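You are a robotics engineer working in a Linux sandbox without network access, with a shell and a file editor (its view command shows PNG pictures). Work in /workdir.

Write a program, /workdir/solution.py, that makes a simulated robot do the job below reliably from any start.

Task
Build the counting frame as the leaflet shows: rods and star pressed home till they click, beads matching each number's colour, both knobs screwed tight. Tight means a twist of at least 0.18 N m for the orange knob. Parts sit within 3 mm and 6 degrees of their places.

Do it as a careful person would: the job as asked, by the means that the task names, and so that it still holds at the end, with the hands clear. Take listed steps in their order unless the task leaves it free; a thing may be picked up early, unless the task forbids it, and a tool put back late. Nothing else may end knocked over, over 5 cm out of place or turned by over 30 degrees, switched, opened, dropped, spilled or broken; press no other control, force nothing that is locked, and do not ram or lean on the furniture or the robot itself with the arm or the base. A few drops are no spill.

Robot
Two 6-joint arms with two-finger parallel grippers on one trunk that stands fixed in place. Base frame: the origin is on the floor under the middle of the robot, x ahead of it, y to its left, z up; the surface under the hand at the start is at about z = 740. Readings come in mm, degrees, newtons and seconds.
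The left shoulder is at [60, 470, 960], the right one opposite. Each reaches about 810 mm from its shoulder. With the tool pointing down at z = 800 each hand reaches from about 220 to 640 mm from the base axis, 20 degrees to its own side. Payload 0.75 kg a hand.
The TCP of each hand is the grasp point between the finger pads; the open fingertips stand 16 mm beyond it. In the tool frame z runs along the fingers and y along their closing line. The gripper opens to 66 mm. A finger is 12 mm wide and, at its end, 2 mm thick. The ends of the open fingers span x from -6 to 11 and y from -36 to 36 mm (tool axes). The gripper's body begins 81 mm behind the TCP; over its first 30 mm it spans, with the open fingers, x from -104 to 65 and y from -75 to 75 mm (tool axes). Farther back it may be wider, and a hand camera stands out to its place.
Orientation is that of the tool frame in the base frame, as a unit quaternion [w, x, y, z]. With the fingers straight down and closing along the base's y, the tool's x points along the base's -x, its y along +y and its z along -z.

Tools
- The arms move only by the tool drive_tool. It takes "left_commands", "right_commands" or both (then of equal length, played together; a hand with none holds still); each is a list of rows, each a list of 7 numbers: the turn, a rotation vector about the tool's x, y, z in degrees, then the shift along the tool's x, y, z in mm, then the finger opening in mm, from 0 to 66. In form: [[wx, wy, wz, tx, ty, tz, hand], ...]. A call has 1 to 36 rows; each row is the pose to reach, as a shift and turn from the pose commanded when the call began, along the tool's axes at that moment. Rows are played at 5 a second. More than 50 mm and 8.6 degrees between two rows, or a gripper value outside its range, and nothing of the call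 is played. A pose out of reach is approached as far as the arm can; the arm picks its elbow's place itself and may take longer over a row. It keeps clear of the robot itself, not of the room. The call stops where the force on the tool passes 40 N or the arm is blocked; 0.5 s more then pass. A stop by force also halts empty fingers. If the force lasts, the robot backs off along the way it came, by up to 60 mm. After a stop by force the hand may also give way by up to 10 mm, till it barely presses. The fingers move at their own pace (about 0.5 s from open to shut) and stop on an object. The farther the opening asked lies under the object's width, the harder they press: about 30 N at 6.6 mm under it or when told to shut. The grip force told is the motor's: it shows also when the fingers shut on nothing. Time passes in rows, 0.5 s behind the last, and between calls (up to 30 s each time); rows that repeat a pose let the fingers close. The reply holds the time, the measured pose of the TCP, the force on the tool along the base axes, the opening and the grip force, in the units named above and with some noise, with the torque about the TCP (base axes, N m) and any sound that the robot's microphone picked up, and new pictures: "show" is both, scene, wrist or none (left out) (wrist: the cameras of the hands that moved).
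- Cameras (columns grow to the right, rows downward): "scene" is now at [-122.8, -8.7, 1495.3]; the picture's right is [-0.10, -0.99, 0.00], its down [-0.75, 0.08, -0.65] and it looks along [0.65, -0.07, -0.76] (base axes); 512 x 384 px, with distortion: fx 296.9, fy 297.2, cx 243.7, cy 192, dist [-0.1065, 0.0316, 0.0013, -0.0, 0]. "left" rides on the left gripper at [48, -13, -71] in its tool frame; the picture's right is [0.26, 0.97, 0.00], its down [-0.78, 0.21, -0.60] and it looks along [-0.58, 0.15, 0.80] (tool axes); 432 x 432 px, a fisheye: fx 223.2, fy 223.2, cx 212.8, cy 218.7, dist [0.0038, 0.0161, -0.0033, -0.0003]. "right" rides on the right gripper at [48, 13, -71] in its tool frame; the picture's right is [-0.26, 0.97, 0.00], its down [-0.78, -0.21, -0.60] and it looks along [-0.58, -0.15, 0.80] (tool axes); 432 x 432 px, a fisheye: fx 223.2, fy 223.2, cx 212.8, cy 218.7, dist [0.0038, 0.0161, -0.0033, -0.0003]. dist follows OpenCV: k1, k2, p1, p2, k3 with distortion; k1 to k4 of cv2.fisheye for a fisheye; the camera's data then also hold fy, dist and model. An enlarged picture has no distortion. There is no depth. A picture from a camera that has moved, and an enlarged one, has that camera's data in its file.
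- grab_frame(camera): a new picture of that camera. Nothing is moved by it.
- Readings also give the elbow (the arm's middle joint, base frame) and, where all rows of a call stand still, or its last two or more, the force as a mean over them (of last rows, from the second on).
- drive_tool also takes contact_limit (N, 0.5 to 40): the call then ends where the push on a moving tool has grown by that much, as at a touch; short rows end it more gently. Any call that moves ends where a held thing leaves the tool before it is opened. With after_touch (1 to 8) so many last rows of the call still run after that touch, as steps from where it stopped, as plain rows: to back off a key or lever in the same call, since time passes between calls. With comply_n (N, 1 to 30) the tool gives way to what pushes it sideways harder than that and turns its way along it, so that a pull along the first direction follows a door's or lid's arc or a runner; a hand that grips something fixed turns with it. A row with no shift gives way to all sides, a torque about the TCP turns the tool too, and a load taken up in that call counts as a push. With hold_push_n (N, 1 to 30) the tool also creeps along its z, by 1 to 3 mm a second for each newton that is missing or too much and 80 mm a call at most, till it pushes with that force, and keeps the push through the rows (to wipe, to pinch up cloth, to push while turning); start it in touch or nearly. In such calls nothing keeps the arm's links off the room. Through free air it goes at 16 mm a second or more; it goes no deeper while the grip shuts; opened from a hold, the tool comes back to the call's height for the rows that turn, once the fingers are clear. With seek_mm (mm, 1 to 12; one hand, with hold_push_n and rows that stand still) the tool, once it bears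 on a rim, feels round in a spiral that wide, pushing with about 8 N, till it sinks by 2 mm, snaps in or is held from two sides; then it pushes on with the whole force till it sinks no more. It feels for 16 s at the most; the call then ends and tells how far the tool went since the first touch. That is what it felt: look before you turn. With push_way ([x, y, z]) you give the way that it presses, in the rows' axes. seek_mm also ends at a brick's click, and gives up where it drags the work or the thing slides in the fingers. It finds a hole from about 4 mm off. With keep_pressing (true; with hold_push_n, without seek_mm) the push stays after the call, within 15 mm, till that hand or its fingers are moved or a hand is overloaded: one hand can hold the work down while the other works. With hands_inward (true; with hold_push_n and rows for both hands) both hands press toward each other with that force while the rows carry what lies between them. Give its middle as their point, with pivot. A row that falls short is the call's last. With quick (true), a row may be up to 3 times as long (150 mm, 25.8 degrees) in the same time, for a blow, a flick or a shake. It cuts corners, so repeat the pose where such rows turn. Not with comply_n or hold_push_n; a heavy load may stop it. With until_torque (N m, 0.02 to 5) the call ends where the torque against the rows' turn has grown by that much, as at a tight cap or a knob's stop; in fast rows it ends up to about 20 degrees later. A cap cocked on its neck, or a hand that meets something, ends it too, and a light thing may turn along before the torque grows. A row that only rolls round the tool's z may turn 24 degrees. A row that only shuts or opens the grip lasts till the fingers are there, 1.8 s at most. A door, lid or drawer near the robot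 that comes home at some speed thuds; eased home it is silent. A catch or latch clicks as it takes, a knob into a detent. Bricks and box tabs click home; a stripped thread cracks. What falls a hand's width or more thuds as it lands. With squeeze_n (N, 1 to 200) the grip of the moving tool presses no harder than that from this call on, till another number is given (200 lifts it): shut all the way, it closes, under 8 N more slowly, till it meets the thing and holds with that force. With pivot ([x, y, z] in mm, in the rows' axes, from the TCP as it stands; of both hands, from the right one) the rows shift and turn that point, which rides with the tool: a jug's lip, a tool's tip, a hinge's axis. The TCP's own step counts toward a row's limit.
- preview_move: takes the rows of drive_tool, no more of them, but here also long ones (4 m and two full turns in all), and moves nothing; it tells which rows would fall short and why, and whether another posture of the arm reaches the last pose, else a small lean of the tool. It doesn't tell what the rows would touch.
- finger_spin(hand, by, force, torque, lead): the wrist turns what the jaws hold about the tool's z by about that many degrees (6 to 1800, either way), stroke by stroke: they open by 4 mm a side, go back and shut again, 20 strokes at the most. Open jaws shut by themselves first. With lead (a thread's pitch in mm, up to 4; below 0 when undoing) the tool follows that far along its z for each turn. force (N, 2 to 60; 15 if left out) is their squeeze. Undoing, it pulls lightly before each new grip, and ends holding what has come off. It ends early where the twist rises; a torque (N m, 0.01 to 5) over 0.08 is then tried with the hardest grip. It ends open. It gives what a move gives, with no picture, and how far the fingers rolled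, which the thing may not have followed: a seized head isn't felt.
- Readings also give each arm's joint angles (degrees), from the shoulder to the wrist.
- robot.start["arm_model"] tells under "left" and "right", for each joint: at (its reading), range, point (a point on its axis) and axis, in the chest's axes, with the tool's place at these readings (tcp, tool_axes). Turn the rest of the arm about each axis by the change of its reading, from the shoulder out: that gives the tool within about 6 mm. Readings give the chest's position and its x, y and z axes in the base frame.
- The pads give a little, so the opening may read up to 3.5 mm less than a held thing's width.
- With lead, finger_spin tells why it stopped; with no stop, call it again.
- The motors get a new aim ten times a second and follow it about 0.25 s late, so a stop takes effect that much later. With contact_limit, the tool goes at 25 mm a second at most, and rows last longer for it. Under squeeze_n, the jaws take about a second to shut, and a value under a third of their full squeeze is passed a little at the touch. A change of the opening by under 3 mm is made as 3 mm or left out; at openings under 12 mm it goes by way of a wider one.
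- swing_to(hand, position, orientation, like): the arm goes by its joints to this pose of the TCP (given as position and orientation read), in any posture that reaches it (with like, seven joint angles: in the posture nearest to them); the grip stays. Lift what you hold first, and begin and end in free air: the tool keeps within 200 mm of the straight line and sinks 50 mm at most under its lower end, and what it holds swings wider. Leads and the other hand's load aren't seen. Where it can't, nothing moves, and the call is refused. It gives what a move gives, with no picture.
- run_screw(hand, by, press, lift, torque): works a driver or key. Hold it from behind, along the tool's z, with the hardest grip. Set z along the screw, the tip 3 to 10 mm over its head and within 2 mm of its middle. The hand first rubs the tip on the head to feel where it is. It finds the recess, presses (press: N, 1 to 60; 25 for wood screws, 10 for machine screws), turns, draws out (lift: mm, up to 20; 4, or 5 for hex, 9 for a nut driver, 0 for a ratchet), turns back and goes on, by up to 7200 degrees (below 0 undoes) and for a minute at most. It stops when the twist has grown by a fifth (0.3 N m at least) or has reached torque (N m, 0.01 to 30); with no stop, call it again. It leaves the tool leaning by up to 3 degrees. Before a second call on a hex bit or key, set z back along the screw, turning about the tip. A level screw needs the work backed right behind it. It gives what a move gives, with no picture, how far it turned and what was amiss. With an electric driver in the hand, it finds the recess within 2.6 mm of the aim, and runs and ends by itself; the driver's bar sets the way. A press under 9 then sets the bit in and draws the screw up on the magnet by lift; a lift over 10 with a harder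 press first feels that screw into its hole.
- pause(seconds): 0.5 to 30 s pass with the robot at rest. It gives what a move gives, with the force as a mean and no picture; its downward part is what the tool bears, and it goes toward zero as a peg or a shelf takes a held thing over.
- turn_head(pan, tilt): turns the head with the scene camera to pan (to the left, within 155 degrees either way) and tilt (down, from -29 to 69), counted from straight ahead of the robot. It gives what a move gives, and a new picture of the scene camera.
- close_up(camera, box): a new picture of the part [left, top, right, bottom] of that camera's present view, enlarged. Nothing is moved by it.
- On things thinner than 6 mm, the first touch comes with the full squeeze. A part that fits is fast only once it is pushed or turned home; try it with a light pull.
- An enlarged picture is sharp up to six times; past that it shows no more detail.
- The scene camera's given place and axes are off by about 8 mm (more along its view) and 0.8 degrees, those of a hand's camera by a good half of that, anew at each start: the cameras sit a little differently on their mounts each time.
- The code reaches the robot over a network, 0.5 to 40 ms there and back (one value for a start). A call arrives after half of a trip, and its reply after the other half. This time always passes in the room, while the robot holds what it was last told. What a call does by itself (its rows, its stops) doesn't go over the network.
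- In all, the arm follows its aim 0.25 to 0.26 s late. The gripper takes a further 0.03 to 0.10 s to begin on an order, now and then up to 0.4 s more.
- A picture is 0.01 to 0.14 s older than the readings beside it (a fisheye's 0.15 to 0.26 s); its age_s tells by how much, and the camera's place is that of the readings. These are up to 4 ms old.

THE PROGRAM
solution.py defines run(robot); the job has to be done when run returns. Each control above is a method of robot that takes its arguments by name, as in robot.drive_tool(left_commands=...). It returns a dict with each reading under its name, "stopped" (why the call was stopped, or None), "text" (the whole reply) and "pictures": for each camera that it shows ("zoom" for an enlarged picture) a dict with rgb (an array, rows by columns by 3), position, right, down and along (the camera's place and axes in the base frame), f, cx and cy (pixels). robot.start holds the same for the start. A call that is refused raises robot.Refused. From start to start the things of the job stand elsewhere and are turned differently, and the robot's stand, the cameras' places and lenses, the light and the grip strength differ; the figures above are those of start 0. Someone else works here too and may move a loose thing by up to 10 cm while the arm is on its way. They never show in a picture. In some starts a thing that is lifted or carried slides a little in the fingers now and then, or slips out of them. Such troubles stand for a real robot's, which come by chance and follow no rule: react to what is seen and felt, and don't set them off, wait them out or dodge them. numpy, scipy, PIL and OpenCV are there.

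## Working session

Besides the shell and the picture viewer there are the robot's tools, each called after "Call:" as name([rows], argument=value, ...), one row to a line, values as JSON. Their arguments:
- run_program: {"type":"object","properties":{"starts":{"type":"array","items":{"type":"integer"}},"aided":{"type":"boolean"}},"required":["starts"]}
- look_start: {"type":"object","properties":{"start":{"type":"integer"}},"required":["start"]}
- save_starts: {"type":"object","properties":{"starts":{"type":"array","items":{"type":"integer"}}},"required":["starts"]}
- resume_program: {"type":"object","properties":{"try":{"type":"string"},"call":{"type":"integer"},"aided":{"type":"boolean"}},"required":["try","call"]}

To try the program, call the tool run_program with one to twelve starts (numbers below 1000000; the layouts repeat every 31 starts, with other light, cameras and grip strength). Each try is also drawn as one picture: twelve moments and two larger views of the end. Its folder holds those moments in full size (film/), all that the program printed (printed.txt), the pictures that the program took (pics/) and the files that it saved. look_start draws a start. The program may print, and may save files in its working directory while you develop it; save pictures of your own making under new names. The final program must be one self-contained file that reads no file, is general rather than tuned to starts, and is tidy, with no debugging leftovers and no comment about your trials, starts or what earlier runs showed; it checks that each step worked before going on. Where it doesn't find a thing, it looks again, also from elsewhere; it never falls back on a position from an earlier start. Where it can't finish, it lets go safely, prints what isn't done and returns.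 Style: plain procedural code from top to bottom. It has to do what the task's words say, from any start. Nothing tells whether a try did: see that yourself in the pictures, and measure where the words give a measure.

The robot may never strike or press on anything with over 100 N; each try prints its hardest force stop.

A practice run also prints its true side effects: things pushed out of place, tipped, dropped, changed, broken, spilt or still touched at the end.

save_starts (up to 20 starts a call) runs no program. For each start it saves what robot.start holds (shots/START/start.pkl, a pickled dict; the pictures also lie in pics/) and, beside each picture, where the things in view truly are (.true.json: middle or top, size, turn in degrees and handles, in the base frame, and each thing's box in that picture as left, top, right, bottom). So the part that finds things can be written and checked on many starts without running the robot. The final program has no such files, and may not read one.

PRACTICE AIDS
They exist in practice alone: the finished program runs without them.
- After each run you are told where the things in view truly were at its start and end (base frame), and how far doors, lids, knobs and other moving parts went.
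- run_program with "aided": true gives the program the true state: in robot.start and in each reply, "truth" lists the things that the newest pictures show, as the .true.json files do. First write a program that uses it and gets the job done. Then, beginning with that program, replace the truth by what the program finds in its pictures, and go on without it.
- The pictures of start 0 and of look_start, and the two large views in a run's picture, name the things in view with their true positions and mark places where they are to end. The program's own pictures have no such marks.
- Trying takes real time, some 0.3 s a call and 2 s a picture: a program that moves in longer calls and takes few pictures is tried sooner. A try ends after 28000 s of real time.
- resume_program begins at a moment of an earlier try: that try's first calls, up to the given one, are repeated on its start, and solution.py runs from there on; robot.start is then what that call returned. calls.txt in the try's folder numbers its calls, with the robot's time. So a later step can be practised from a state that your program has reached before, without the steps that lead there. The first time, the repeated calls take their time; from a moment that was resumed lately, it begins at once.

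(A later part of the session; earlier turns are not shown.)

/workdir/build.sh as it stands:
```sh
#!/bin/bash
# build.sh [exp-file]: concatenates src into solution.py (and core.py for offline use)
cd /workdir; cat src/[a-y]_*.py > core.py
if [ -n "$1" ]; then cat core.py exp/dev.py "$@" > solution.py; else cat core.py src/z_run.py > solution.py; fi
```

```bash
cd /workdir && cat src/k_*.py src/l_*.py src/m_*.py exp/dev.py exp/full.py
```

```text
# ---------------------------------------------------------------- putting a held part onto the frame
# A seat is the pose that a part has on the finished frame, in the base's frame.

ROD_TOP, RAIL_TOP = 108.0, 110.0
# The height at which a part's lower end first meets what it goes on or into, how much lower it is tried,
# and how much lower it has to get to be on.
ENTRY = {'rod': (0.0, 10.0, 4.5), 'rail': (STUD_TOP, 8.0, 5.0), 'knob': (STUD_TOP, 6.0, 0.7), 'star': (RAIL_TOP + PEG_HEIGHT, 8.0, 3.5),
         **dict.fromkeys(COLOURS, (ROD_TOP, 12.0, 6.0))}


def first_touch(kind, seat):
    """The pose over its seat at which a part begins to go on."""
    return shifted(seat, UP * (ENTRY[kind][0] + HEIGHTS[kind] / 2 - seat[2, 3]))


def frame_shape(job):
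    """The digits and holes of the base with the studs and rods that stand free on it."""
    railed = any(part.kind == 'rail' for part in job.built)
    columns = [('post', post + UP * STUD_TOP, -7 if railed else -50) for post in POSTS]
    columns += [('rod', part.pose[:3, 3], 30) for part in job.built if part.kind == 'rod' and not railed]

    def shape(eye):
        return base_shape(job.empty_holes)(eye) + [(points[points[:, 2] > least] + place, tangents[points[:, 2] > least], edge)
                                                    for kind, place, least in columns for points, tangents, edge in shape_of(kind)(eye - place)]
    return shape


def look_at_frame(job, arm, seat):
    """The base's pose as the hand's camera finds it round a seat."""
    along = np.clip(seat[0, 3], -45, 45)
    view = look(job, arm, carry(job.base, np.vstack([grid([along - 50, along + 50], [-50, 22], [0]), seat[:3, 3]])), 8)
    fits = []
    for shift in [np.zeros(3)] + [distance * level(angle) for distance in (7, 14) for angle in range(0, 360, 45)]:
        fits.append(fit([view], new_part(frame_shape(job), shifted(job.base, shift), [4, 4, 1, 0.2, 0.2, 2]), (5, 3, 2, 1, 1)))
        if fits[-1].count > 100 and fits[-1].support > 0.38:
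            break
    base = max(fits, key=lambda base: base.count)
    log('frame', base.support, base.count, len(fits), step_between(job.base, base.pose))
    DEV.frame(view, base)
    if base.count < 60 or base.support < 0.25:
        raise Mishap('the base is not where it was')
    if length(carry(base.pose, POSTS) - carry(job.base, POSTS)).max() > 3:
        job.base = frame([*base.pose[:2, 3], job.base[2, 3]], yaw=yaw_of(base.pose))
    return base.pose


def hover(job, arm, seat):
    """Brings the held part over its seat and measures both. Gives the tool's pose at first touch."""
    load = arm.load
    for _ in range(3):
        touches = spun(job.base @ first_touch(load.kind, seat), load.kind)
        mark, pose = best_pose(job, arm, [touch @ inverse(load.grip) for touch in touches], arm.width + 8, obstacles(job), 35)
        log('hover', mark, None if pose is None else joints_for(arm, pose))
        if mark < -30:
            break
        touch = inverse(job.base) @ pose @ load.grip
        travel(job, arm, shifted(pose, UP * 35))
        look_at_load(job, arm)
        exact = look_at_frame(job, arm, touch) @ touch @ inverse(load.grip)
        step = step_between(pose, exact)
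        if length(step[:3]) < 15 and length(step[3:]) < 7:
            return exact
    raise Mishap(f'the {load.kind} sits askew in the hand')


def lower_end(load):
    return carry(load.grip, -UP * HEIGHTS[load.kind] / 2)


def sunk(arm, pose, point):
    """How far a point of the tool's frame lies under its place at this pose."""
    return (carry(pose, point) - carry(arm.tool, point))[2]


def mate(arm, pose, radius):
    """Lowers the held part past its first touch, and tries this far to each side till it goes on.
    Gives the tool's pose at first touch as corrected, or None."""
    kind, point = arm.load.kind, lower_end(arm.load)
    _, depth, enough = ENTRY[kind]
    correction = settle(arm, shifted(pose, UP * 5), point, 2.0 if kind in COLOURS else 0.9, POSTS[1, 0] * (kind == 'rail'), 25.0)
    for offset in [np.zeros(3)] * 2 + [radius * level(angle) for angle in np.linspace(0, 360, int(4 * radius), endpoint=False)]:
        miss = come_down(arm, shifted(pose, offset - UP * depth), point, correction, depth + 10)
        log('   mate', offset, miss, 'depth', depth + miss[2], arm.force, arm.width)
        if not holding(arm):
            raise Mishap(f'the {kind} slipped out')
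        if sunk(arm, pose, point) > enough:
            return shifted(pose, (offset + correction[:3]) * [1, 1, 0])
        correction += 0.3 * np.clip(miss, -2, 2) * [1, 1, 0, 0, 0, 1]
    return None


def press_home(arm, pose, point, forces):
    """Presses with each of these forces till there is a click, or till the hand slips past its pose."""
    for force in forces:
        if arm.clicked or sunk(arm, pose, point) > 3 or press(arm, pose, point, force, 4):
            break
        log('   press', force, carry(pose, point) - carry(arm.tool, point), arm.force, arm.clicked)


def roll(arm, angle, **options):
    """Turns the last joint alone to this angle. Tells whether that was stopped."""
    start = commanded(arm)
    end = np.append(start[:5], angle)
    return play(arm, [*np.linspace(start, end, int(abs(angle - start[5]) / 23) + 2)[1:], end], **options)


def slide_on(job, arm, pose, seat):
    """Takes a part that has gone on down toward its seat and lets it go. Tells whether it went down."""
    kind, point = arm.load.kind, lower_end(arm.load)
    depth = first_touch(kind, seat)[2, 3] - seat[2, 3]
    if kind == 'knob':
        roll(arm, 160.0)
        let_go(arm, 40.0, 0.0)
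        return True
    if kind in COLOURS:
        cloud, boxes = obstacles(job), hand_boxes(40.0)
        depth = max([deep for deep in range(20, 50, 5) if deep < depth - 2 and clearance(shifted(pose, -UP * deep), boxes, cloud) > 5], default=20)
    line(arm, shifted(pose, -UP * (depth + 3 * (kind == 'rail'))), speed=4.0)
    log('slid', depth, sunk(arm, pose, point), arm.force)
    if sunk(arm, pose, point) < (10 if kind in COLOURS else depth - 8):
        return False
    if kind in ('rod', 'star'):
        press_home(arm, shifted(pose, -UP * depth), point, (9, 15, 20))
    let_go(arm, min(PINCH[kind][2] + 12, OPEN), depth + 25.0 if kind in COLOURS else 45.0)
    return True


def put_on(job, arm, seat):
    """Puts the held part on its seat."""
    arm.clicked = False
    for radius in (1.1, 1.1, 2.1, 3.0):
        pose = mate(arm, hover(job, arm, seat), radius)
        if pose is not None and slide_on(job, arm, pose, seat):
            return
        lift(arm, 35.0, 6.0)
    raise Mishap(f'the {arm.load.kind} does not go on')


# ---------------------------------------------------------------- making fast and checking

FINGERTIP = np.array([1.0, 0.0, 16.0])
TIGHT, STROKE = 0.18, 155.0


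def go_over(job, arm, place, opening):
    """Hovers over a place on the frame, as upright as may be. Gives the pose with the fingertips on that place."""
    make_way(job, arm)
    cloud, plans = obstacles(job), []
    for tilt in (0, 10, 20, 30, 40):
        mark, pose = best_pose(job, arm, [frame(place - axes @ FINGERTIP, axes) for axes in pinches(arm, place, tilt)], 4.0, cloud, 35)
        plans.append((mark - tilt / 10, pose))
    pose = max(plans, key=lambda plan: plan[0])[1]
    travel(job, arm, shifted(pose, UP * 35), opening)
    return pose


def off_seat(seen, base, seat):
    """The step from its seat to where a part is seen, with the turn taken as the least that its symmetry allows."""
    return min((step_between(pose, seen.pose) for pose in spun(base @ seat, seen.kind)), key=lambda step: length(step[3:]))


def press_on_top(job, kind, seat):
    """Presses a rod or the star home with the shut fingertips. Tells whether it clicked."""
    top = carry(job.base @ seat, UP * (HEIGHTS[kind] / 2 + 1.5))
    arm = nearest_arm(job, top)
    pose = go_over(job, arm, top, 30.0)
    base = look_at_frame(job, arm, seat)
    seen = look_at_part(job, arm, Record(kind=kind, pose=base @ shifted(seat, 1.5 * UP)))
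    if seen is None:
        return False
    if kind == 'star' and (abs(off_seat(seen, base, seat)[5]) > 4 or length(off_seat(seen, base, seat)[:3]) > 6):
        job.loose.append(seen)
        return False
    aside, home = ((carry(place, UP * HEIGHTS[kind] / 2) - top) * [1, 1, 0] for place in (seen.pose, base @ seat))
    log('on top', arm.side, aside, home, np.degrees(np.arccos(-pose[2, 2])))
    set_grip(arm, 2.0)
    correction = settle(arm, shifted(pose, aside + UP * 5), FINGERTIP, 1.0, rise=25.0)
    come_down(arm, shifted(pose, aside - UP * 5), FINGERTIP, correction, 14.0)
    arm.clicked = False
    press_home(arm, shifted(pose, home - 2 * UP), FINGERTIP, (10, 17, 23, 28, 33, 38))
    let_go(arm, 2.0, 30.0)
    if not arm.clicked:
        raise Mishap(f'the {kind} did not click')
    return True


def twist_felt(arm, steps):
    """The mean twist about the tool's axis while the last joint turns on by small steps."""
    twists = []
    for _ in range(steps):
        roll(arm, commanded(arm)[5] + 4.0)
        twists.append(np.dot(arm.reply[arm.side + '_moment'], arm.tool[:3, 2]))
    log('twists', np.array(twists))
    return np.mean(twists[1:])


def grip_knob(job, arm, knob, angle):
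    """Looks at the knob on its stud and grips it in line with the tool, with the last joint at this angle.
    Gives the knob as seen, or None."""
    roll(arm, angle)
    seen = look_at_part(job, arm, knob)
    if seen is None or not upright(seen):
        return None
    height, depth, _ = PINCH['knob']
    pose = frame(seen.pose[:3, 3] + UP * (height + depth), tool_axes(yaw_of(arm.tool) + 180))
    miss = carry(pose, UP * depth) - carry(arm.tool, UP * depth)
    if length(miss[:2]) > 1.2 or abs(miss[2]) > 2.5:
        settle(arm, pose, UP * depth, 0.9, rise=max(-miss[2], 8.0))
    set_grip(arm, SHUT)
    log('knob grip', arm.width, miss, carry(pose, UP * depth) - carry(arm.tool, UP * depth))
    if not 22 < arm.width < 31:
        let_go(arm, 40.0)
        raise Mishap('the fingers missed the knob')
    return seen


def screw_tight(job, seat):
    """Turns the knob on its stud, stroke by stroke, till it is down and tight. Tells whether it was there."""
    knob = Record(kind='knob', pose=job.base @ shifted(seat, 5 * UP))
    arm = nearest_arm(job, knob.pose[:3, 3])
    if length(arm.tool[:3, 3] - knob.pose[:3, 3]) > 30:
        go_over(job, arm, carry(knob.pose, UP * 12), 40.0)
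    met, weak = False, 0
    for _ in range(18):
        if met:
            roll(arm, -60.0)
            friction = twist_felt(arm, 4)
        knob = grip_knob(job, arm, knob, commanded(arm)[5] if met else -STROKE)
        if knob is None:
            lift(arm, 45.0)
            return False
        height = knob.pose[2, 3] - (job.base @ seat)[2, 3]
        log('knob height', height, met)
        if height > 6.5:
            press(arm, arm.tool, np.zeros(3), 4, 2)
        if met:
            twist = twist_felt(arm, 7) - friction
            log('TWIST', twist, friction)
            weak += twist > 0.1
            if height < 2.5 and (twist > TIGHT * 1.1 or weak == 3):
                let_go(arm, 40.0)
                if twist < TIGHT:
                    print(f'A knob turns no further with this grip, at a twist of about {twist:.2f} N m.')
                return True
        met = bool(roll(arm, STROKE, until_torque=0.1)) or height < 0.3
        let_go(arm, 40.0, 0.0)
    lift(arm, 45.0)
    raise Stuck('a knob does not screw down tight')


def lies_on_seat(job, arm, kind, seat):
    """Whether a bead or the rail lies on its seat. A rail that hangs on the studs counts as loose again."""
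    place = (job.base @ seat)[:3, 3]
    if length(arm.tool[:2, 3] - place[:2]) > 60:
        go_over(job, arm, np.append(place[:2], job.base[2, 3] + STUD_TOP), 40.0)
    base = look_at_frame(job, arm, seat)
    if kind == 'rail':
        seen = look_at_part(job, arm, Record(kind=kind, pose=base @ seat)) or look_at_part(job, arm, Record(kind=kind, pose=base @ first_touch(kind, seat)))
        if seen is None:
            return False
        step = off_seat(seen, base, seat)
        log('rail off', step)
        if length(step[:3]) + POSTS[1, 0] * np.radians(length(np.cross(step[3:], base[:3, 0]))) < 3.5:
            return True
        job.loose.append(seen)
        return False
    seen = fitted([look(job, arm, place, 26)], kind, base @ seat, [1, 1, 0.7, 1, 1, 0.1], (2.5, 1.5, 1))
    log('seated', kind, seen.support, seen.count, step_between(base @ seat, seen.pose))
    return seen.support > 0.35


def made_fast(job, arm, kind, seat):
    """Does what is left to do for a part on its seat. Tells whether it is there and finished."""
    if kind in ('rod', 'star'):
        return arm.clicked or press_on_top(job, kind, seat)
    return screw_tight(job, seat) if kind == 'knob' else lies_on_seat(job, arm, kind, seat)


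# ---------------------------------------------------------------- the job

STEPS = [(f'rod {number + 1}', 'rod', frame(hole + UP * (ROD_TOP - 63))) for number, hole in enumerate(HOLES)]
STEPS += [(f'{colour} bead {layer + 1}', colour, frame(hole + UP * (9 + 18 * layer)))
          for number, (colour, hole) in enumerate(zip(COLOURS, HOLES)) for layer in range(number + 1)]
STEPS += [('the top rail', 'rail', frame(POSTS.mean(0) + UP * (RAIL_TOP - 6)))]
STEPS += [(f'knob {number + 1}', 'knob', frame(post + UP * (RAIL_TOP + 11))) for number, post in enumerate(POSTS)]
STEPS += [('the star', 'star', frame(POSTS.mean(0) + UP * (RAIL_TOP + 6.5), yaw=90))]


def carrier(job):
    return next((arm for arm in (job.left, job.right) if arm.load), None)


def take_stock(job, kind):
    """Backs the hands off, and finds the base and the loose parts anew."""
    for arm in (job.left, job.right):
        if arm.tool[2, 3] < job.table + 250:
            if holding(arm):
                lift(arm, 40.0)
            else:
                let_go(arm, min(max(arm.width + 10, 24.0), OPEN), 40.0)
        elif not holding(arm):
            arm.load = None
    find_base(job)
    survey(job)
    if astray(job.placements[-1]) > 45:
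        bring_base(job)
    if not carrier(job) and not any(part.kind == kind for part in job.loose):
        search(job, kind)


def install(job, kind, seat):
    """Fetches a part, puts it on its seat and makes it fast. After a mishap it looks round and takes the work up again."""
    arm, shaken = None, False
    for _ in range(12):
        try:
            if shaken:
                take_stock(job, kind)
            if carrier(job) or (arm is None and any(part.kind == kind for part in job.loose)):
                arm = carrier(job) or fetch(job, kind, job.base @ first_touch(kind, seat))
                put_on(job, arm, seat)
            elif arm is None:
                arm = nearest_arm(job, (job.base @ seat)[:3, 3])
                arm.clicked = False
            loose = len(job.loose)
            if made_fast(job, arm, kind, seat):
                return
            arm, shaken = None, len(job.loose) == loose
            log('NOT THERE', kind)
        except Mishap as mishap:
            log('MISHAP', mishap)
            shaken = True
    raise Stuck(f'the {kind} could not be put in place')


def build(job):
    learn_errors(job)
    survey(job)
    set_up_base(job)
    survey(job)
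    assemble(job)


def assemble(job):
    for name, kind, seat in STEPS[len(job.built):]:
        checkpoint(job, name.replace(' ', '_'))
        install(job, kind, seat)
        job.built.append(Record(kind=kind, pose=seat))
        job.empty_holes = job.empty_holes[1:]


def clear_hands(job):
    """Sets down what a hand still holds, and takes both hands away."""
    for arm in (job.left, job.right):
        if holding(arm):
            places = resting_places(job, arm.load, arm, True)
            put_down(job, arm, min(places, key=lambda place: length(place[:2, 3] - arm.tool[:2, 3])))
        retire(job, arm)


import pickle, time, os, traceback
np.set_printoptions(precision=2, suppress=True, linewidth=200)
LOG = open('log.txt', 'w')
DEV = Record(calls=0, clock=0, views=0)
def log(*a): print(f'[{DEV.calls} {DEV.clock:.0f}s]', *[round(x, 2) if isinstance(x, float) else x for x in a], file=LOG, flush=True)
class Spy:
    def __init__(self, robot): self.robot, self.start, self.Refused = robot, robot.start, robot.Refused
    def __getattr__(self, name):
        def call(**kw):
            r = getattr(self.robot, name)(**kw); DEV.calls += 1; DEV.clock = r.get('clock', DEV.clock); DEV.last = r
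            extra = [l for l in r['text'].split('\n') if l and not l.startswith(('left_', 'right_', 'chest', 'head', 'clock', 'left j', 'right j', 'picture'))]
            if extra and name != 'close_up': log('  *', name, ' | '.join(extra)[:400])
            return r
        return call
def checkpoint(job, name):
    for p in job.loose + job.built + [a.load for a in (job.left, job.right) if a.load]: p.shape = None
    rb = job.robot; job.robot = job.left.robot = job.right.robot = None
    pickle.dump((job, DEV.calls), open(f'ck_{name}.pkl', 'wb')); job.robot = job.left.robot = job.right.robot = rb; log('CHECKPOINT', name)
def restore(robot, path):
    job, DEV.calls = pickle.load(open(path, 'rb')); job.robot = job.left.robot = job.right.robot = robot; job.left.clicked = job.right.clicked = job.left.still = job.right.still = False; return job
_look = look
def look(job, camera, points, margin=0.0):
    v = _look(job, camera, points, margin); DEV.views += 1; v.number = DEV.calls; v.pose0 = v.pose
    os.makedirs('v', exist_ok=True)
    pickle.dump(dict(png=cv2.imencode('.png', np.clip(v.image, 0, 255).astype(np.uint8))[1], side=camera.side, focal=v.focal, centre=v.centre, pose=v.pose, joints=v.joints,
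                     tool=getattr(camera, 'tool', None), base=job.base), open(f'v/{DEV.calls}.pkl', 'wb'))
    return v
_fitted = fitted
def fitted(views, kind, pose, spread, *a, **k):
    p = _fitted(views, kind, pose, spread, *a, **k)
    if len(views) == 1 and hasattr(views[0], 'number') and (views[0].camera.side != 'scene' or p.support > .6):
        with open('fits.pkl', 'ab') as f: pickle.dump((views[0].number, kind, pose, views[0].pose0 @ inverse(views[0].pose) @ p.pose, p.support), f)
    return p
def _frame(view, base):
    with open('frames.pkl', 'ab') as f:
        pickle.dump((view.number, base.pose, base.shape(carry(inverse(base.pose), view.pose[:3, 3]))), f)
DEV.frame = _frame
def final_pictures(job):
    look(job, job.scene, carry(job.base, grid([-150, 150], [-65, 65], [0, 135])))
def run(robot):
    robot = Spy(robot); job = new_job(robot)
    try: build(job); log('ALL DONE')
    except Exception: log('FAILED', traceback.format_exc())
    try: clear_hands(job); final_pictures(job)
    except Exception: log('FAILED', traceback.format_exc())
```

```bash
cd /workdir && ./build.sh exp/full.py && python3 -c "import solution" && rm -f log.txt
```

```text
(no output)
```

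Call:
run_program(starts=[0,3,7,16])

```text
start 0: the program ran to its end; ended at 79 s after 63 calls; force stops 0; side effects: none; picture: runs/031_start0/film.png
truly, at the start (base frame, mm): counting frame base middle [506.0, 61.0, 813.0], turned -25.0 degrees; purple bead middle [570.0, 311.0, 754.0], turned -87.0 degrees; blue bead middle [434.0, 369.0, 754.0], turned -87.0 degrees; blue bead middle [634.0, 348.0, 754.0], turned -87.0 degrees; red bead middle [502.0, 340.0, 754.0], turned -87.0 degrees; red bead middle [638.0, 282.0, 754.0], turned -87.0 degrees; red bead middle [498.0, 406.0, 754.0], turned -87.0 degrees; green bead middle [438.0, 304.0, 754.0], turned -87.0 degrees; green bead middle [630.0, 414.0, 754.0], turned -87.0 degrees; green bead middle [506.0, 275.0, 754.0], turned -87.0 degrees; green bead middle [566.0, 377.0, 754.0], turned -87.0 degrees; top rail middle [524.0, -163.0, 761.0], turned -17.0 degrees; bead rod middle [476.0, -383.0, 812.0], turned -90.0 degrees; bead rod middle [526.0, -383.0, 812.0], turned -90.0 degrees; bead rod middle [576.0, -383.0, 812.0], turned -90.0 degrees; bead rod middle [626.0, -384.0, 812.0], turned -90.0 degrees
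truly, at the end (base frame, mm): counting frame base middle [398.0, 135.0, 813.0], turned -22.0 degrees; purple bead middle [570.0, 311.0, 754.0], turned -87.0 degrees; blue bead middle [434.0, 369.0, 754.0], turned -87.0 degrees; blue bead middle [634.0, 348.0, 754.0], turned -87.0 degrees; red bead middle [502.0, 340.0, 754.0], turned -87.0 degrees; red bead middle [638.0, 282.0, 754.0], turned -87.0 degrees; red bead middle [498.0, 406.0, 754.0], turned -87.0 degrees; green bead middle [438.0, 304.0, 754.0], turned -87.0 degrees; green bead middle [630.0, 414.0, 754.0], turned -87.0 degrees; green bead middle [506.0, 275.0, 754.0], turned -87.0 degrees; green bead middle [566.0, 377.0, 754.0], turned -87.0 degrees; top rail middle [524.0, -163.0, 761.0], turned -17.0 degrees; bead rod middle [476.0, -383.0, 812.0], turned -90.0 degrees; bead rod middle [526.0, -383.0, 812.0], turned -90.0 degrees; bead rod middle [576.0, -383.0, 812.0], turned -90.0 degrees; bead rod middle [626.0, -384.0, 812.0], turned -90.0 degrees

start 3: the program ran to its end; ended at 79 s after 61 calls; force stops 0; side effects: none; picture: runs/031_start3/film.png
truly, at the start (base frame, mm): counting frame base middle [517.0, -68.0, 813.0], turned 145.0 degrees; purple bead middle [580.0, 236.0, 754.0], turned 95.0 degrees; blue bead middle [461.0, 293.0, 754.0], turned -90.0 degrees; blue bead middle [659.0, 260.0, 754.0], turned -90.0 degrees; red bead middle [508.0, 254.0, 754.0], turned 74.0 degrees; red bead middle [659.0, 194.0, 754.0], turned -90.0 degrees; red bead middle [527.0, 326.0, 754.0], turned -90.0 degrees; green bead middle [461.0, 227.0, 754.0], turned -90.0 degrees; green bead middle [659.0, 326.0, 754.0], turned -90.0 degrees; green bead middle [527.0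, 194.0, 754.0], turned -90.0 degrees; green bead middle [593.0, 293.0, 754.0], turned -90.0 degrees; top rail middle [560.0, -330.0, 763.0], turned 0.0 degrees; bead rod middle [485.0, -478.0, 812.0], turned -90.0 degrees; bead rod middle [535.0, -478.0, 812.0], turned -90.0 degrees; bead rod middle [585.0, -478.0, 812.0], turned -90.0 degrees; bead rod middle [635.0, -478.0, 812.0], turned -90.0 degrees
truly, at the end (base frame, mm): counting frame base middle [369.0, 37.0, 813.0], turned 137.0 degrees; purple bead middle [580.0, 236.0, 754.0], turned 95.0 degrees; blue bead middle [461.0, 293.0, 754.0], turned -90.0 degrees; blue bead middle [659.0, 260.0, 754.0], turned -90.0 degrees; red bead middle [508.0, 254.0, 754.0], turned 74.0 degrees; red bead middle [659.0, 194.0, 754.0], turned -90.0 degrees; red bead middle [527.0, 326.0, 754.0], turned -90.0 degrees; green bead middle [461.0, 227.0, 754.0], turned -90.0 degrees; green bead middle [659.0, 326.0, 754.0], turned -90.0 degrees; green bead middle [527.0, 194.0, 754.0], turned -90.0 degrees; green bead middle [593.0, 293.0, 754.0], turned -90.0 degrees; top rail middle [560.0, -330.0, 763.0], turned 0.0 degrees; bead rod middle [485.0, -478.0, 812.0], turned -90.0 degrees; bead rod middle [535.0, -478.0, 812.0], turned -90.0 degrees; bead rod middle [585.0, -478.0, 812.0], turned -90.0 degrees; bead rod middle [635.0, -478.0, 812.0], turned -90.0 degrees

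start 7: the program ran to its end; ended at 84 s after 65 calls; force stops 0; side effects: none; picture: runs/031_start7/film.png
truly, at the start (base frame, mm): counting frame base middle [554.0, -99.0, 813.0], turned -83.0 degrees; purple bead middle [593.0, 227.0, 754.0], turned -90.0 degrees; blue bead middle [461.0, 293.0, 754.0], turned -90.0 degrees; blue bead middle [659.0, 260.0, 754.0], turned -90.0 degrees; red bead middle [520.0, 240.0, 754.0], turned -12.0 degrees; red bead middle [659.0, 194.0, 754.0], turned -90.0 degrees; red bead middle [527.0, 326.0, 754.0], turned -90.0 degrees; green bead middle [461.0, 227.0, 754.0], turned -90.0 degrees; green bead middle [659.0, 326.0, 754.0], turned -90.0 degrees; green bead middle [527.0, 194.0, 754.0], turned -90.0 degrees; green bead middle [587.0, 306.0, 754.0], turned -100.0 degrees; top rail middle [561.0, -339.0, 763.0], turned -3.0 degrees; bead rod middle [479.0, -483.0, 812.0], turned -93.0 degrees; bead rod middle [529.0, -486.0, 812.0], turned -93.0 degrees; bead rod middle [579.0, -488.0, 812.0], turned -93.0 degrees; orange knob middle [468.0, -409.0, 757.0], turned -93.0 degrees
truly, at the end (base frame, mm): counting frame base middle [497.0, -148.0, 813.0], turned -56.0 degrees; purple bead middle [593.0, 227.0, 754.0], turned -90.0 degrees; blue bead middle [461.0, 293.0, 754.0], turned -90.0 degrees; blue bead middle [659.0, 260.0, 754.0], turned -90.0 degrees; red bead middle [520.0, 240.0, 754.0], turned -12.0 degrees; red bead middle [659.0, 194.0, 754.0], turned -90.0 degrees; red bead middle [527.0, 326.0, 754.0], turned -90.0 degrees; green bead middle [461.0, 227.0, 754.0], turned -90.0 degrees; green bead middle [659.0, 326.0, 754.0], turned -90.0 degrees; green bead middle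 [527.0, 194.0, 754.0], turned -90.0 degrees; green bead middle [587.0, 306.0, 754.0], turned -100.0 degrees; top rail middle [562.0, -353.0, 763.0], turned -2.0 degrees; bead rod middle [483.0, -499.0, 812.0], turned -92.0 degrees; bead rod middle [533.0, -501.0, 812.0], turned -92.0 degrees; bead rod middle [583.0, -502.0, 812.0], turned -92.0 degrees; bead rod middle [633.0, -504.0, 812.0], turned -92.0 degrees

start 16: the program ran to its end; ended at 76 s after 61 calls; force stops 0; side effects: none; picture: runs/031_start16/film.png
truly, at the start (base frame, mm): counting frame base middle [527.0, -33.0, 813.0], turned 50.0 degrees; purple bead middle [574.0, 273.0, 754.0], turned -89.0 degrees; blue bead middle [441.0, 337.0, 754.0], turned -89.0 degrees; blue bead middle [639.0, 308.0, 754.0], turned -89.0 degrees; red bead middle [507.0, 305.0, 754.0], turned -89.0 degrees; red bead middle [641.0, 242.0, 754.0], turned -89.0 degrees; red bead middle [506.0, 371.0, 754.0], turned -89.0 degrees; green bead middle [442.0, 271.0, 754.0], turned -89.0 degrees; green bead middle [638.0, 374.0, 754.0], turned -89.0 degrees; green bead middle [509.0, 239.0, 754.0], turned -89.0 degrees; green bead middle [576.0, 362.0, 754.0], turned 78.0 degrees; top rail middle [533.0, -212.0, 757.0], turned -179.0 degrees; bead rod middle [485.0, -428.0, 812.0], turned -90.0 degrees; bead rod middle [535.0, -428.0, 812.0], turned -90.0 degrees; bead rod middle [585.0, -428.0, 812.0], turned -90.0 degrees; bead rod middle [635.0, -428.0, 812.0], turned -90.0 degrees
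truly, at the end (base frame, mm): counting frame base middle [431.0, -50.0, 813.0], turned 24.0 degrees; purple bead middle [574.0, 273.0, 754.0], turned -89.0 degrees; blue bead middle [441.0, 337.0, 754.0], turned -89.0 degrees; blue bead middle [639.0, 308.0, 754.0], turned -89.0 degrees; red bead middle [507.0, 305.0, 754.0], turned -89.0 degrees; red bead middle [641.0, 242.0, 754.0], turned -89.0 degrees; red bead middle [506.0, 371.0, 754.0], turned -89.0 degrees; green bead middle [442.0, 271.0, 754.0], turned -89.0 degrees; green bead middle [638.0, 374.0, 754.0], turned -89.0 degrees; green bead middle [509.0, 239.0, 754.0], turned -89.0 degrees; green bead middle [576.0, 362.0, 754.0], turned 78.0 degrees; top rail middle [533.0, -212.0, 757.0], turned -179.0 degrees; bead rod middle [485.0, -428.0, 812.0], turned -90.0 degrees; bead rod middle [535.0, -428.0, 812.0], turned -90.0 degrees; bead rod middle [585.0, -428.0, 812.0], turned -90.0 degrees; bead rod middle [635.0, -428.0, 812.0], turned -90.0 degrees
```

```bash
cd /workdir; cut -c1-300 runs/031_start0/log.txt | tail -30
```

```text
[52 52s] survey [('rod', 619, -385, 812, 1.0, 0.95), ('rod', 518, -384, 812, 1.0, 0.95), ('rod', 569, -385, 812, 1.0, 0.9), ('rod', 469, -383, 812, 1.0, 0.89), ('rail', 520, -166, 756, 1.0, 1.0), ('knob', 513, -332, 755, 1.0, 0.97), ('knob', 456, -310, 755, 1.0, 0.97), ('star', 619, -313, 749, 1.0, 
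[52 52s] state [502.86  59.08 -25.56] pull [  0. 150. 130.] expect [392.32 127.21 -23.83]
[55 60s] post left support 0.89 shift [ 0.46 -0.67  0.22] joints [-45.25  26.92  75.93   1.49  77.04  70.87]
[56 63s]    settle [-0.17  1.22 -0.8   0.    0.   -0.27]
[57 64s] grip 17.5 29.8
[58 68s] pulled [-0.04  2.46 -3.82  0.35  0.21 -0.37] 17.5 [ 2.2 -0.9  0. ]
[61 73s] FAILED Traceback (most recent call last):
  File "solution.py", line 1853, in run
    try: build(job); log('ALL DONE')
         ~~~~~^^^^^
  File "solution.py", line 1790, in build
    set_up_base(job)
    ~~~~~~~~~~~^^^^^
  File "solution.py", line 1254, in set_up_base
    bring_base(job)
    ~~~~~~~~~~^^^^^
  File "solution.py", line 1247, in bring_base
    find_base(job)
    ^^^^^^^^^
NameError: name 'find_base' is not defined. Did you mean: 'bring_base'?
```

```bash
cd /workdir && mv src/ha_search.py src/h_search.py && ls src && cat > tools/lint.py <<'EOF'
import ast, sys, builtins, symtable
src=open(sys.argv[1]).read()
top=symtable.symtable(src,'x','exec')
defined={s.get_name() for s in top.get_symbols() if s.is_assigned() or s.is_imported() or s.is_namespace()}
used=set()
def walk(t):
    for s in t.get_symbols():
        if s.is_referenced() and (s.is_global() or t is top): used.add(s.get_name())
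    if t.get_type()=='function' and t.get_name() not in('lambda','listcomp','genexpr','dictcomp','setcomp'):
        inner=set()
        def frees(u):
            for c in u.get_children():
                inner.update(s.get_name() for s in c.get_symbols() if s.is_free()); frees(c)
        frees(t)
        for s in t.get_symbols():
            if s.is_local() and not s.is_referenced() and s.get_name() not in inner and s.get_name()!='_': print('unused local',t.get_name(),s.get_name())
    for c in t.get_children(): walk(c)
walk(top)
print('undefined',sorted(used-defined-set(dir(builtins))))
print('unused',sorted(defined-used-{'run'}))
names=[n.name for n in ast.parse(src).body if isinstance(n,ast.FunctionDef)]
print('dups',{n for n in names if names.count(n)>1})
EOF
./build.sh exp/full.py && python3 tools/lint.py solution.py
```

```text
a_geometry.py
b_motion.py
c_vision.py
d_base.py
e_calibration.py
f_parts.py
g_survey.py
h_hand.py
h_search.py
i_drag.py
j_pick.py
k_place.py
l_fasten.py
m_job.py
unused local lathe middle
unused local base_guesses height
unused local base_from_head y
unused local rail_shape eye
unused local obstacles without
unused local pinches arm
unused local pinches place
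unused local ease arm
unused local plan_pull hitch
unused local best_pose arm
unused local best_pose rise
unused local spun target
unused local look_at_part view
unused local look_at_part spread
unused local frame_shape railed
unused local slide_on cloud
unused local slide_on boxes
undefined []
unused ['POST_TOP', '_', 'balls_of', 'restore', 'star_point', 'stroke_outline', 'time']
dups {'look', 'fitted'}
```

Call:
run_program(starts=[0,3,7,16])

```text
start 0: the program ran to its end; ended at 1131 s after 749 calls; force stops 0; side effects: none; picture: runs/032_start0/film.png
truly, at the start (base frame, mm): counting frame base middle [506.0, 61.0, 813.0], turned -25.0 degrees; purple bead middle [570.0, 311.0, 754.0], turned -87.0 degrees; blue bead middle [434.0, 369.0, 754.0], turned -87.0 degrees; blue bead middle [634.0, 348.0, 754.0], turned -87.0 degrees; red bead middle [502.0, 340.0, 754.0], turned -87.0 degrees; red bead middle [638.0, 282.0, 754.0], turned -87.0 degrees; red bead middle [498.0, 406.0, 754.0], turned -87.0 degrees; green bead middle [438.0, 304.0, 754.0], turned -87.0 degrees; green bead middle [630.0, 414.0, 754.0], turned -87.0 degrees; green bead middle [506.0, 275.0, 754.0], turned -87.0 degrees; green bead middle [566.0, 377.0, 754.0], turned -87.0 degrees; top rail middle [524.0, -163.0, 761.0], turned -17.0 degrees; bead rod middle [476.0, -383.0, 812.0], turned -90.0 degrees; bead rod middle [526.0, -383.0, 812.0], turned -90.0 degrees; bead rod middle [576.0, -383.0, 812.0], turned -90.0 degrees; bead rod middle [626.0, -384.0, 812.0], turned -90.0 degrees
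truly, at the end (base frame, mm): counting frame base middle [282.0, 7.0, 813.0], turned -88.0 degrees; purple bead middle [297.0, 82.0, 779.0], turned -122.0 degrees; blue bead middle [299.0, 32.0, 779.0], turned -125.0 degrees; blue bead middle [298.0, 32.0, 797.0], turned -127.0 degrees; red bead middle [300.0, -17.0, 779.0], turned -147.0 degrees; red bead middle [300.0, -17.0, 815.0], turned -119.0 degrees; red bead middle [300.0, -17.0, 797.0], turned -116.0 degrees; green bead middle [302.0, -68.0, 797.0], turned -128.0 degrees; green bead middle [302.0, -67.0, 833.0], turned -175.0 degrees; green bead middle [302.0, -67.0, 815.0], turned -129.0 degrees; green bead middle [302.0, -67.0, 779.0], turned -146.0 degrees; top rail middle [299.0, 8.0, 878.0], turned 92.0 degrees; bead rod middle [297.0, 83.0, 815.0], turned -42.0 degrees; bead rod middle [299.0, 33.0, 815.0], turned -43.0 degrees; bead rod middle [300.0, -17.0, 815.0], turned -43.0 degrees; bead rod middle [302.0, -67.0, 815.0], turned -43.0 degrees

start 3: the program ran to its end; ended at 913 s after 617 calls; force stops 0; side effects: none; picture: runs/032_start3/film.png
truly, at the start (base frame, mm): counting frame base middle [517.0, -68.0, 813.0], turned 145.0 degrees; purple bead middle [580.0, 236.0, 754.0], turned 95.0 degrees; blue bead middle [461.0, 293.0, 754.0], turned -90.0 degrees; blue bead middle [659.0, 260.0, 754.0], turned -90.0 degrees; red bead middle [508.0, 254.0, 754.0], turned 74.0 degrees; red bead middle [659.0, 194.0, 754.0], turned -90.0 degrees; red bead middle [527.0, 326.0, 754.0], turned -90.0 degrees; green bead middle [461.0, 227.0, 754.0], turned -90.0 degrees; green bead middle [659.0, 326.0, 754.0], turned -90.0 degrees; green bead middle [527.0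, 194.0, 754.0], turned -90.0 degrees; green bead middle [593.0, 293.0, 754.0], turned -90.0 degrees; top rail middle [560.0, -330.0, 763.0], turned 0.0 degrees; bead rod middle [485.0, -478.0, 812.0], turned -90.0 degrees; bead rod middle [535.0, -478.0, 812.0], turned -90.0 degrees; bead rod middle [585.0, -478.0, 812.0], turned -90.0 degrees; bead rod middle [635.0, -478.0, 812.0], turned -90.0 degrees
truly, at the end (base frame, mm): counting frame base middle [269.0, -14.0, 813.0], turned 94.0 degrees; purple bead middle [256.0, -91.0, 779.0], turned 39.0 degrees; blue bead middle [253.0, -41.0, 779.0], turned -143.0 degrees; blue bead middle [253.0, -40.0, 797.0], turned -152.0 degrees; red bead middle [249.0, 9.0, 779.0], turned 19.0 degrees; red bead middle [250.0, 9.0, 815.0], turned -116.0 degrees; red bead middle [250.0, 9.0, 797.0], turned -101.0 degrees; green bead middle [246.0, 60.0, 779.0], turned -130.0 degrees; green bead middle [246.0, 58.0, 833.0], turned -170.0 degrees; green bead middle [246.0, 60.0, 797.0], turned -131.0 degrees; green bead middle [246.0, 59.0, 815.0], turned -145.0 degrees; top rail middle [362.0, -180.0, 750.0], turned 43.0 degrees; bead rod middle [256.0, -90.0, 815.0], turned -14.0 degrees; bead rod middle [253.0, -40.0, 815.0], turned -26.0 degrees; bead rod middle [249.0, 9.0, 815.0], turned -18.0 degrees; bead rod middle [246.0, 59.0, 815.0], turned -11.0 degrees

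start 7: the program ran to its end; ended at 1245 s after 807 calls; force stops 0; side effects: none; picture: runs/032_start7/film.png
truly, at the start (base frame, mm): counting frame base middle [554.0, -99.0, 813.0], turned -83.0 degrees; purple bead middle [593.0, 227.0, 754.0], turned -90.0 degrees; blue bead middle [461.0, 293.0, 754.0], turned -90.0 degrees; blue bead middle [659.0, 260.0, 754.0], turned -90.0 degrees; red bead middle [520.0, 240.0, 754.0], turned -12.0 degrees; red bead middle [659.0, 194.0, 754.0], turned -90.0 degrees; red bead middle [527.0, 326.0, 754.0], turned -90.0 degrees; green bead middle [461.0, 227.0, 754.0], turned -90.0 degrees; green bead middle [659.0, 326.0, 754.0], turned -90.0 degrees; green bead middle [527.0, 194.0, 754.0], turned -90.0 degrees; green bead middle [587.0, 306.0, 754.0], turned -100.0 degrees; top rail middle [561.0, -339.0, 763.0], turned -3.0 degrees; bead rod middle [479.0, -483.0, 812.0], turned -93.0 degrees; bead rod middle [529.0, -486.0, 812.0], turned -93.0 degrees; bead rod middle [579.0, -488.0, 812.0], turned -93.0 degrees; orange knob middle [468.0, -409.0, 757.0], turned -93.0 degrees
truly, at the end (base frame, mm): counting frame base middle [292.0, -25.0, 813.0], turned -90.0 degrees; purple bead middle [310.0, 50.0, 779.0], turned -116.0 degrees; blue bead middle [310.0, 0.0, 779.0], turned -136.0 degrees; blue bead middle [310.0, 1.0, 797.0], turned -159.0 degrees; red bead middle [310.0, -50.0, 779.0], turned -44.0 degrees; red bead middle [310.0, -50.0, 815.0], turned -138.0 degrees; red bead middle [310.0, -50.0, 797.0], turned -107.0 degrees; green bead middle [311.0, -100.0, 815.0], turned -164.0 degrees; green bead middle [311.0, -100.0, 833.0], turned -180.0 degrees; green bead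 middle [311.0, -100.0, 779.0], turned -134.0 degrees; green bead middle [310.0, -99.0, 797.0], turned -159.0 degrees; top rail middle [311.0, -26.0, 878.0], turned 90.0 degrees; bead rod middle [311.0, -50.0, 815.0], turned -35.0 degrees; bead rod middle [310.0, 0.0, 815.0], turned -52.0 degrees; bead rod middle [310.0, 50.0, 815.0], turned -34.0 degrees; bead rod middle [311.0, -100.0, 815.0], turned -31.0 degrees

start 16: the program ran to its end; ended at 684 s after 431 calls; force stops 0; side effects: none; picture: runs/032_start16/film.png
truly, at the start (base frame, mm): counting frame base middle [527.0, -33.0, 813.0], turned 50.0 degrees; purple bead middle [574.0, 273.0, 754.0], turned -89.0 degrees; blue bead middle [441.0, 337.0, 754.0], turned -89.0 degrees; blue bead middle [639.0, 308.0, 754.0], turned -89.0 degrees; red bead middle [507.0, 305.0, 754.0], turned -89.0 degrees; red bead middle [641.0, 242.0, 754.0], turned -89.0 degrees; red bead middle [506.0, 371.0, 754.0], turned -89.0 degrees; green bead middle [442.0, 271.0, 754.0], turned -89.0 degrees; green bead middle [638.0, 374.0, 754.0], turned -89.0 degrees; green bead middle [509.0, 239.0, 754.0], turned -89.0 degrees; green bead middle [576.0, 362.0, 754.0], turned 78.0 degrees; top rail middle [533.0, -212.0, 757.0], turned -179.0 degrees; bead rod middle [485.0, -428.0, 812.0], turned -90.0 degrees; bead rod middle [535.0, -428.0, 812.0], turned -90.0 degrees; bead rod middle [585.0, -428.0, 812.0], turned -90.0 degrees; bead rod middle [635.0, -428.0, 812.0], turned -90.0 degrees
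truly, at the end (base frame, mm): counting frame base middle [280.0, -16.0, 813.0], turned 91.0 degrees; purple bead middle [264.0, -92.0, 779.0], turned -152.0 degrees; blue bead middle [263.0, -41.0, 779.0], turned -149.0 degrees; blue bead middle [262.0, -41.0, 797.0], turned -153.0 degrees; red bead middle [262.0, 8.0, 779.0], turned -150.0 degrees; red bead middle [261.0, 9.0, 815.0], turned -133.0 degrees; red bead middle [262.0, 9.0, 797.0], turned -101.0 degrees; green bead middle [261.0, 58.0, 815.0], turned -117.0 degrees; green bead middle [260.0, 59.0, 833.0], turned -144.0 degrees; green bead middle [260.0, 58.0, 797.0], turned -118.0 degrees; green bead middle [262.0, 58.0, 779.0], turned 32.0 degrees; top rail middle [529.0, -212.0, 757.0], turned -176.0 degrees; bead rod middle [262.0, 8.0, 815.0], turned -28.0 degrees; bead rod middle [263.0, -42.0, 815.0], turned -16.0 degrees; bead rod middle [264.0, -92.0, 815.0], turned -28.0 degrees; bead rod middle [261.0, 58.0, 815.0], turned -15.0 degrees
```

```bash
cd /workdir; for s in 0 3 7 16; do echo == $s; grep -E "CHECKPOINT (rod_1|purple|the_|knob)|MISHAP|FAILED|ALL DONE|TWIST|NOT THERE|Stuck|Error|plans (knob|rail|star)|  \* " runs/032_start$s/log.txt | cut -c1-220; done
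```

```text
== 0
[140 193s] CHECKPOINT rod_1
[155 222s]   * drive_tool heard: snap
[171 250s]   * drive_tool heard: snap
[203 299s]   * drive_tool heard: snap
[225 337s]   * drive_tool heard: snap
[228 341s] CHECKPOINT purple_bead_1
[232 352s] MISHAP the purple is not where it was
[443 681s] CHECKPOINT the_top_rail
[443 681s] plans rail 2.58 2.58 None
[489 769s] CHECKPOINT knob_1
[489 769s] plans knob -50.81 1.67 [400.    60.   751.97]
[503 799s] plans knob 5.67 5.67 None
[560 901s]   * drive_tool stopped in row 8 (left hand): the torque grew by the amount asked; the commanded pose is now the measured one
[571 912s] MISHAP the left hand came down on something
[587 930s] MISHAP the left hand came down on something
[603 950s] MISHAP the left hand came down on something
[619 969s] MISHAP the left hand came down on something
[635 989s] MISHAP the left hand came down on something
[651 1008s] MISHAP the left hand came down on something
[667 1028s] MISHAP the left hand came down on something
[683 1048s] MISHAP the left hand came down on something
[699 1068s] MISHAP the left hand came down on something
[715 1087s] MISHAP the left hand came down on something
[731 1107s] MISHAP the left hand came down on something
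[747 1126s] MISHAP the left hand came down on something
[747 1126s] FAILED Traceback (most recent call last):
    try: build(job); log('ALL DONE')
    raise Stuck(f'the {kind} could not be put in place')
<run_path>.Stuck: the knob could not be put in place
== 3
[116 152s] CHECKPOINT rod_1
[148 207s]   * drive_tool heard: snap
[170 247s]   * drive_tool heard: snap
[206 314s]   * drive_tool heard: snap
[229 358s]   * drive_tool heard: snap
[232 362s] CHECKPOINT purple_bead_1
[444 706s] CHECKPOINT the_top_rail
[444 706s] plans rail 5.59 5.59 None
[455 728s] MISHAP the base is not where it was
[457 736s]   * drive_tool the right upper arm leant on something, up to 16 N
[466 743s]   * drive_tool the right upper arm leant on something, up to 16 N
[469 744s] MISHAP the base is not where it was
[471 752s]   * drive_tool the right upper arm leant on something, up to 14 N
[480 759s]   * drive_tool the right upper arm leant on something, up to 15 N
[483 760s] MISHAP the base is not where it was
[485 768s]   * drive_tool the right upper arm leant on something, up to 12 N
[494 775s]   * drive_tool the right upper arm leant on something, up to 12 N
[497 776s] MISHAP the base is not where it was
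[499 784s]   * drive_tool the right upper arm leant on something, up to 9 N
[508 790s]   * drive_tool the right upper arm leant on something, up to 9 N
[511 791s] MISHAP the base is not where it was
[513 800s]   * drive_tool the right upper arm leant on something, up to 8 N
[522 806s]   * drive_tool the right upper arm leant on something, up to 7 N
[525 807s] MISHAP the base is not where it was
[527 815s]   * drive_tool the right upper arm leant on something, up to 4 N
[539 822s] MISHAP the base is not where it was
[553 837s] MISHAP the base is not where it was
[567 852s] MISHAP the base is not where it was
[581 867s] MISHAP the base is not where it was
[595 882s] MISHAP the base is not where it was
[609 897s] MISHAP the base is not where it was
[609 897s] FAILED Traceback (most recent call last):
    try: build(job); log('ALL DONE')
    raise Stuck(f'the {kind} could not be put in place')
<run_path>.Stuck: the rail could not be put in place
== 7
[127 167s] CHECKPOINT rod_1
[143 198s]   * drive_tool heard: snap
[178 264s]   * drive_tool heard: snap
[200 306s]   * drive_tool heard: snap
[238 370s]   * drive_tool heard: snap
[241 374s] CHECKPOINT purple_bead_1
[442 682s] CHECKPOINT the_top_rail
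[442 682s] plans rail 5.52 5.52 None
[469 733s] CHECKPOINT knob_1
[469 733s] plans knob -48.81 1.67 [400.    60.   752.53]
[483 762s] plans knob 5.78 5.78 None
[487 774s] MISHAP the knob is not where it was
[498 783s] plans knob -48.82 2.28 [400.    60.   752.53]
[515 818s] plans knob 5.78 5.78 None
[581 937s]   * drive_tool stopped in row 11 (left hand): the torque grew by the amount asked; the commanded pose is now the measured one
[603 962s] TWIST -0.23 -0.0
[604 963s]   * drive_tool stopped in row 3 (left hand): the torque grew by the amount asked; the commanded pose is now the measured one
[626 987s] TWIST -0.27 -0.03
[627 988s]   * drive_tool stopped in row 3 (left hand): the torque grew by the amount asked; the commanded pose is now the measured one
[638 999s] NOT THERE knob
[649 1007s] plans knob -48.84 0.22 [430.    90.   752.53]
[665 1041s] plans knob 5.79 5.79 None
[670 1057s] MISHAP the left hand came down on something
[681 1066s] plans knob 5.79 5.79 None
[685 1077s] MISHAP the left hand came down on something
[696 1086s] plans knob 5.79 5.79 None
[700 1097s] MISHAP the left hand came down on something
[711 1106s] plans knob 5.79 5.79 None
[715 1117s] MISHAP the left hand came down on something
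[726 1127s] plans knob 5.79 5.79 None
[730 1137s] MISHAP the left hand came down on something
[741 1146s] plans knob 5.79 5.79 None
[745 1158s] MISHAP the left hand came down on something
[756 1167s] plans knob 5.79 5.79 None
[760 1178s] MISHAP the left hand came down on something
[771 1187s] plans knob 5.79 5.79 None
[775 1198s] MISHAP the left hand came down on something
[786 1208s] plans knob 5.79 5.79 None
[790 1218s] MISHAP the left hand came down on something
[801 1228s] plans knob 5.79 5.79 None
[805 1239s] MISHAP the left hand came down on something
[805 1239s] FAILED Traceback (most recent call last):
    try: build(job); log('ALL DONE')
    raise Stuck(f'the {kind} could not be put in place')
<run_path>.Stuck: the knob could not be put in place
== 16
[133 185s] CHECKPOINT rod_1
[151 221s]   * drive_tool heard: snap
[186 278s]   * drive_tool heard: snap
[204 309s]   * drive_tool heard: snap
[223 343s]   * drive_tool heard: snap
[226 347s] CHECKPOINT purple_bead_1
[429 679s] CHECKPOINT the_top_rail
[429 679s] plans rail -25.11 -26.69 [ 430.   -150.    746.18]
[429 679s] FAILED Traceback (most recent call last):
    try: build(job); log('ALL DONE')
    raise Stuck(f'no hand can take the {kind} as it lies')
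<run_path>.Stuck: no hand can take the rail as it lies
```

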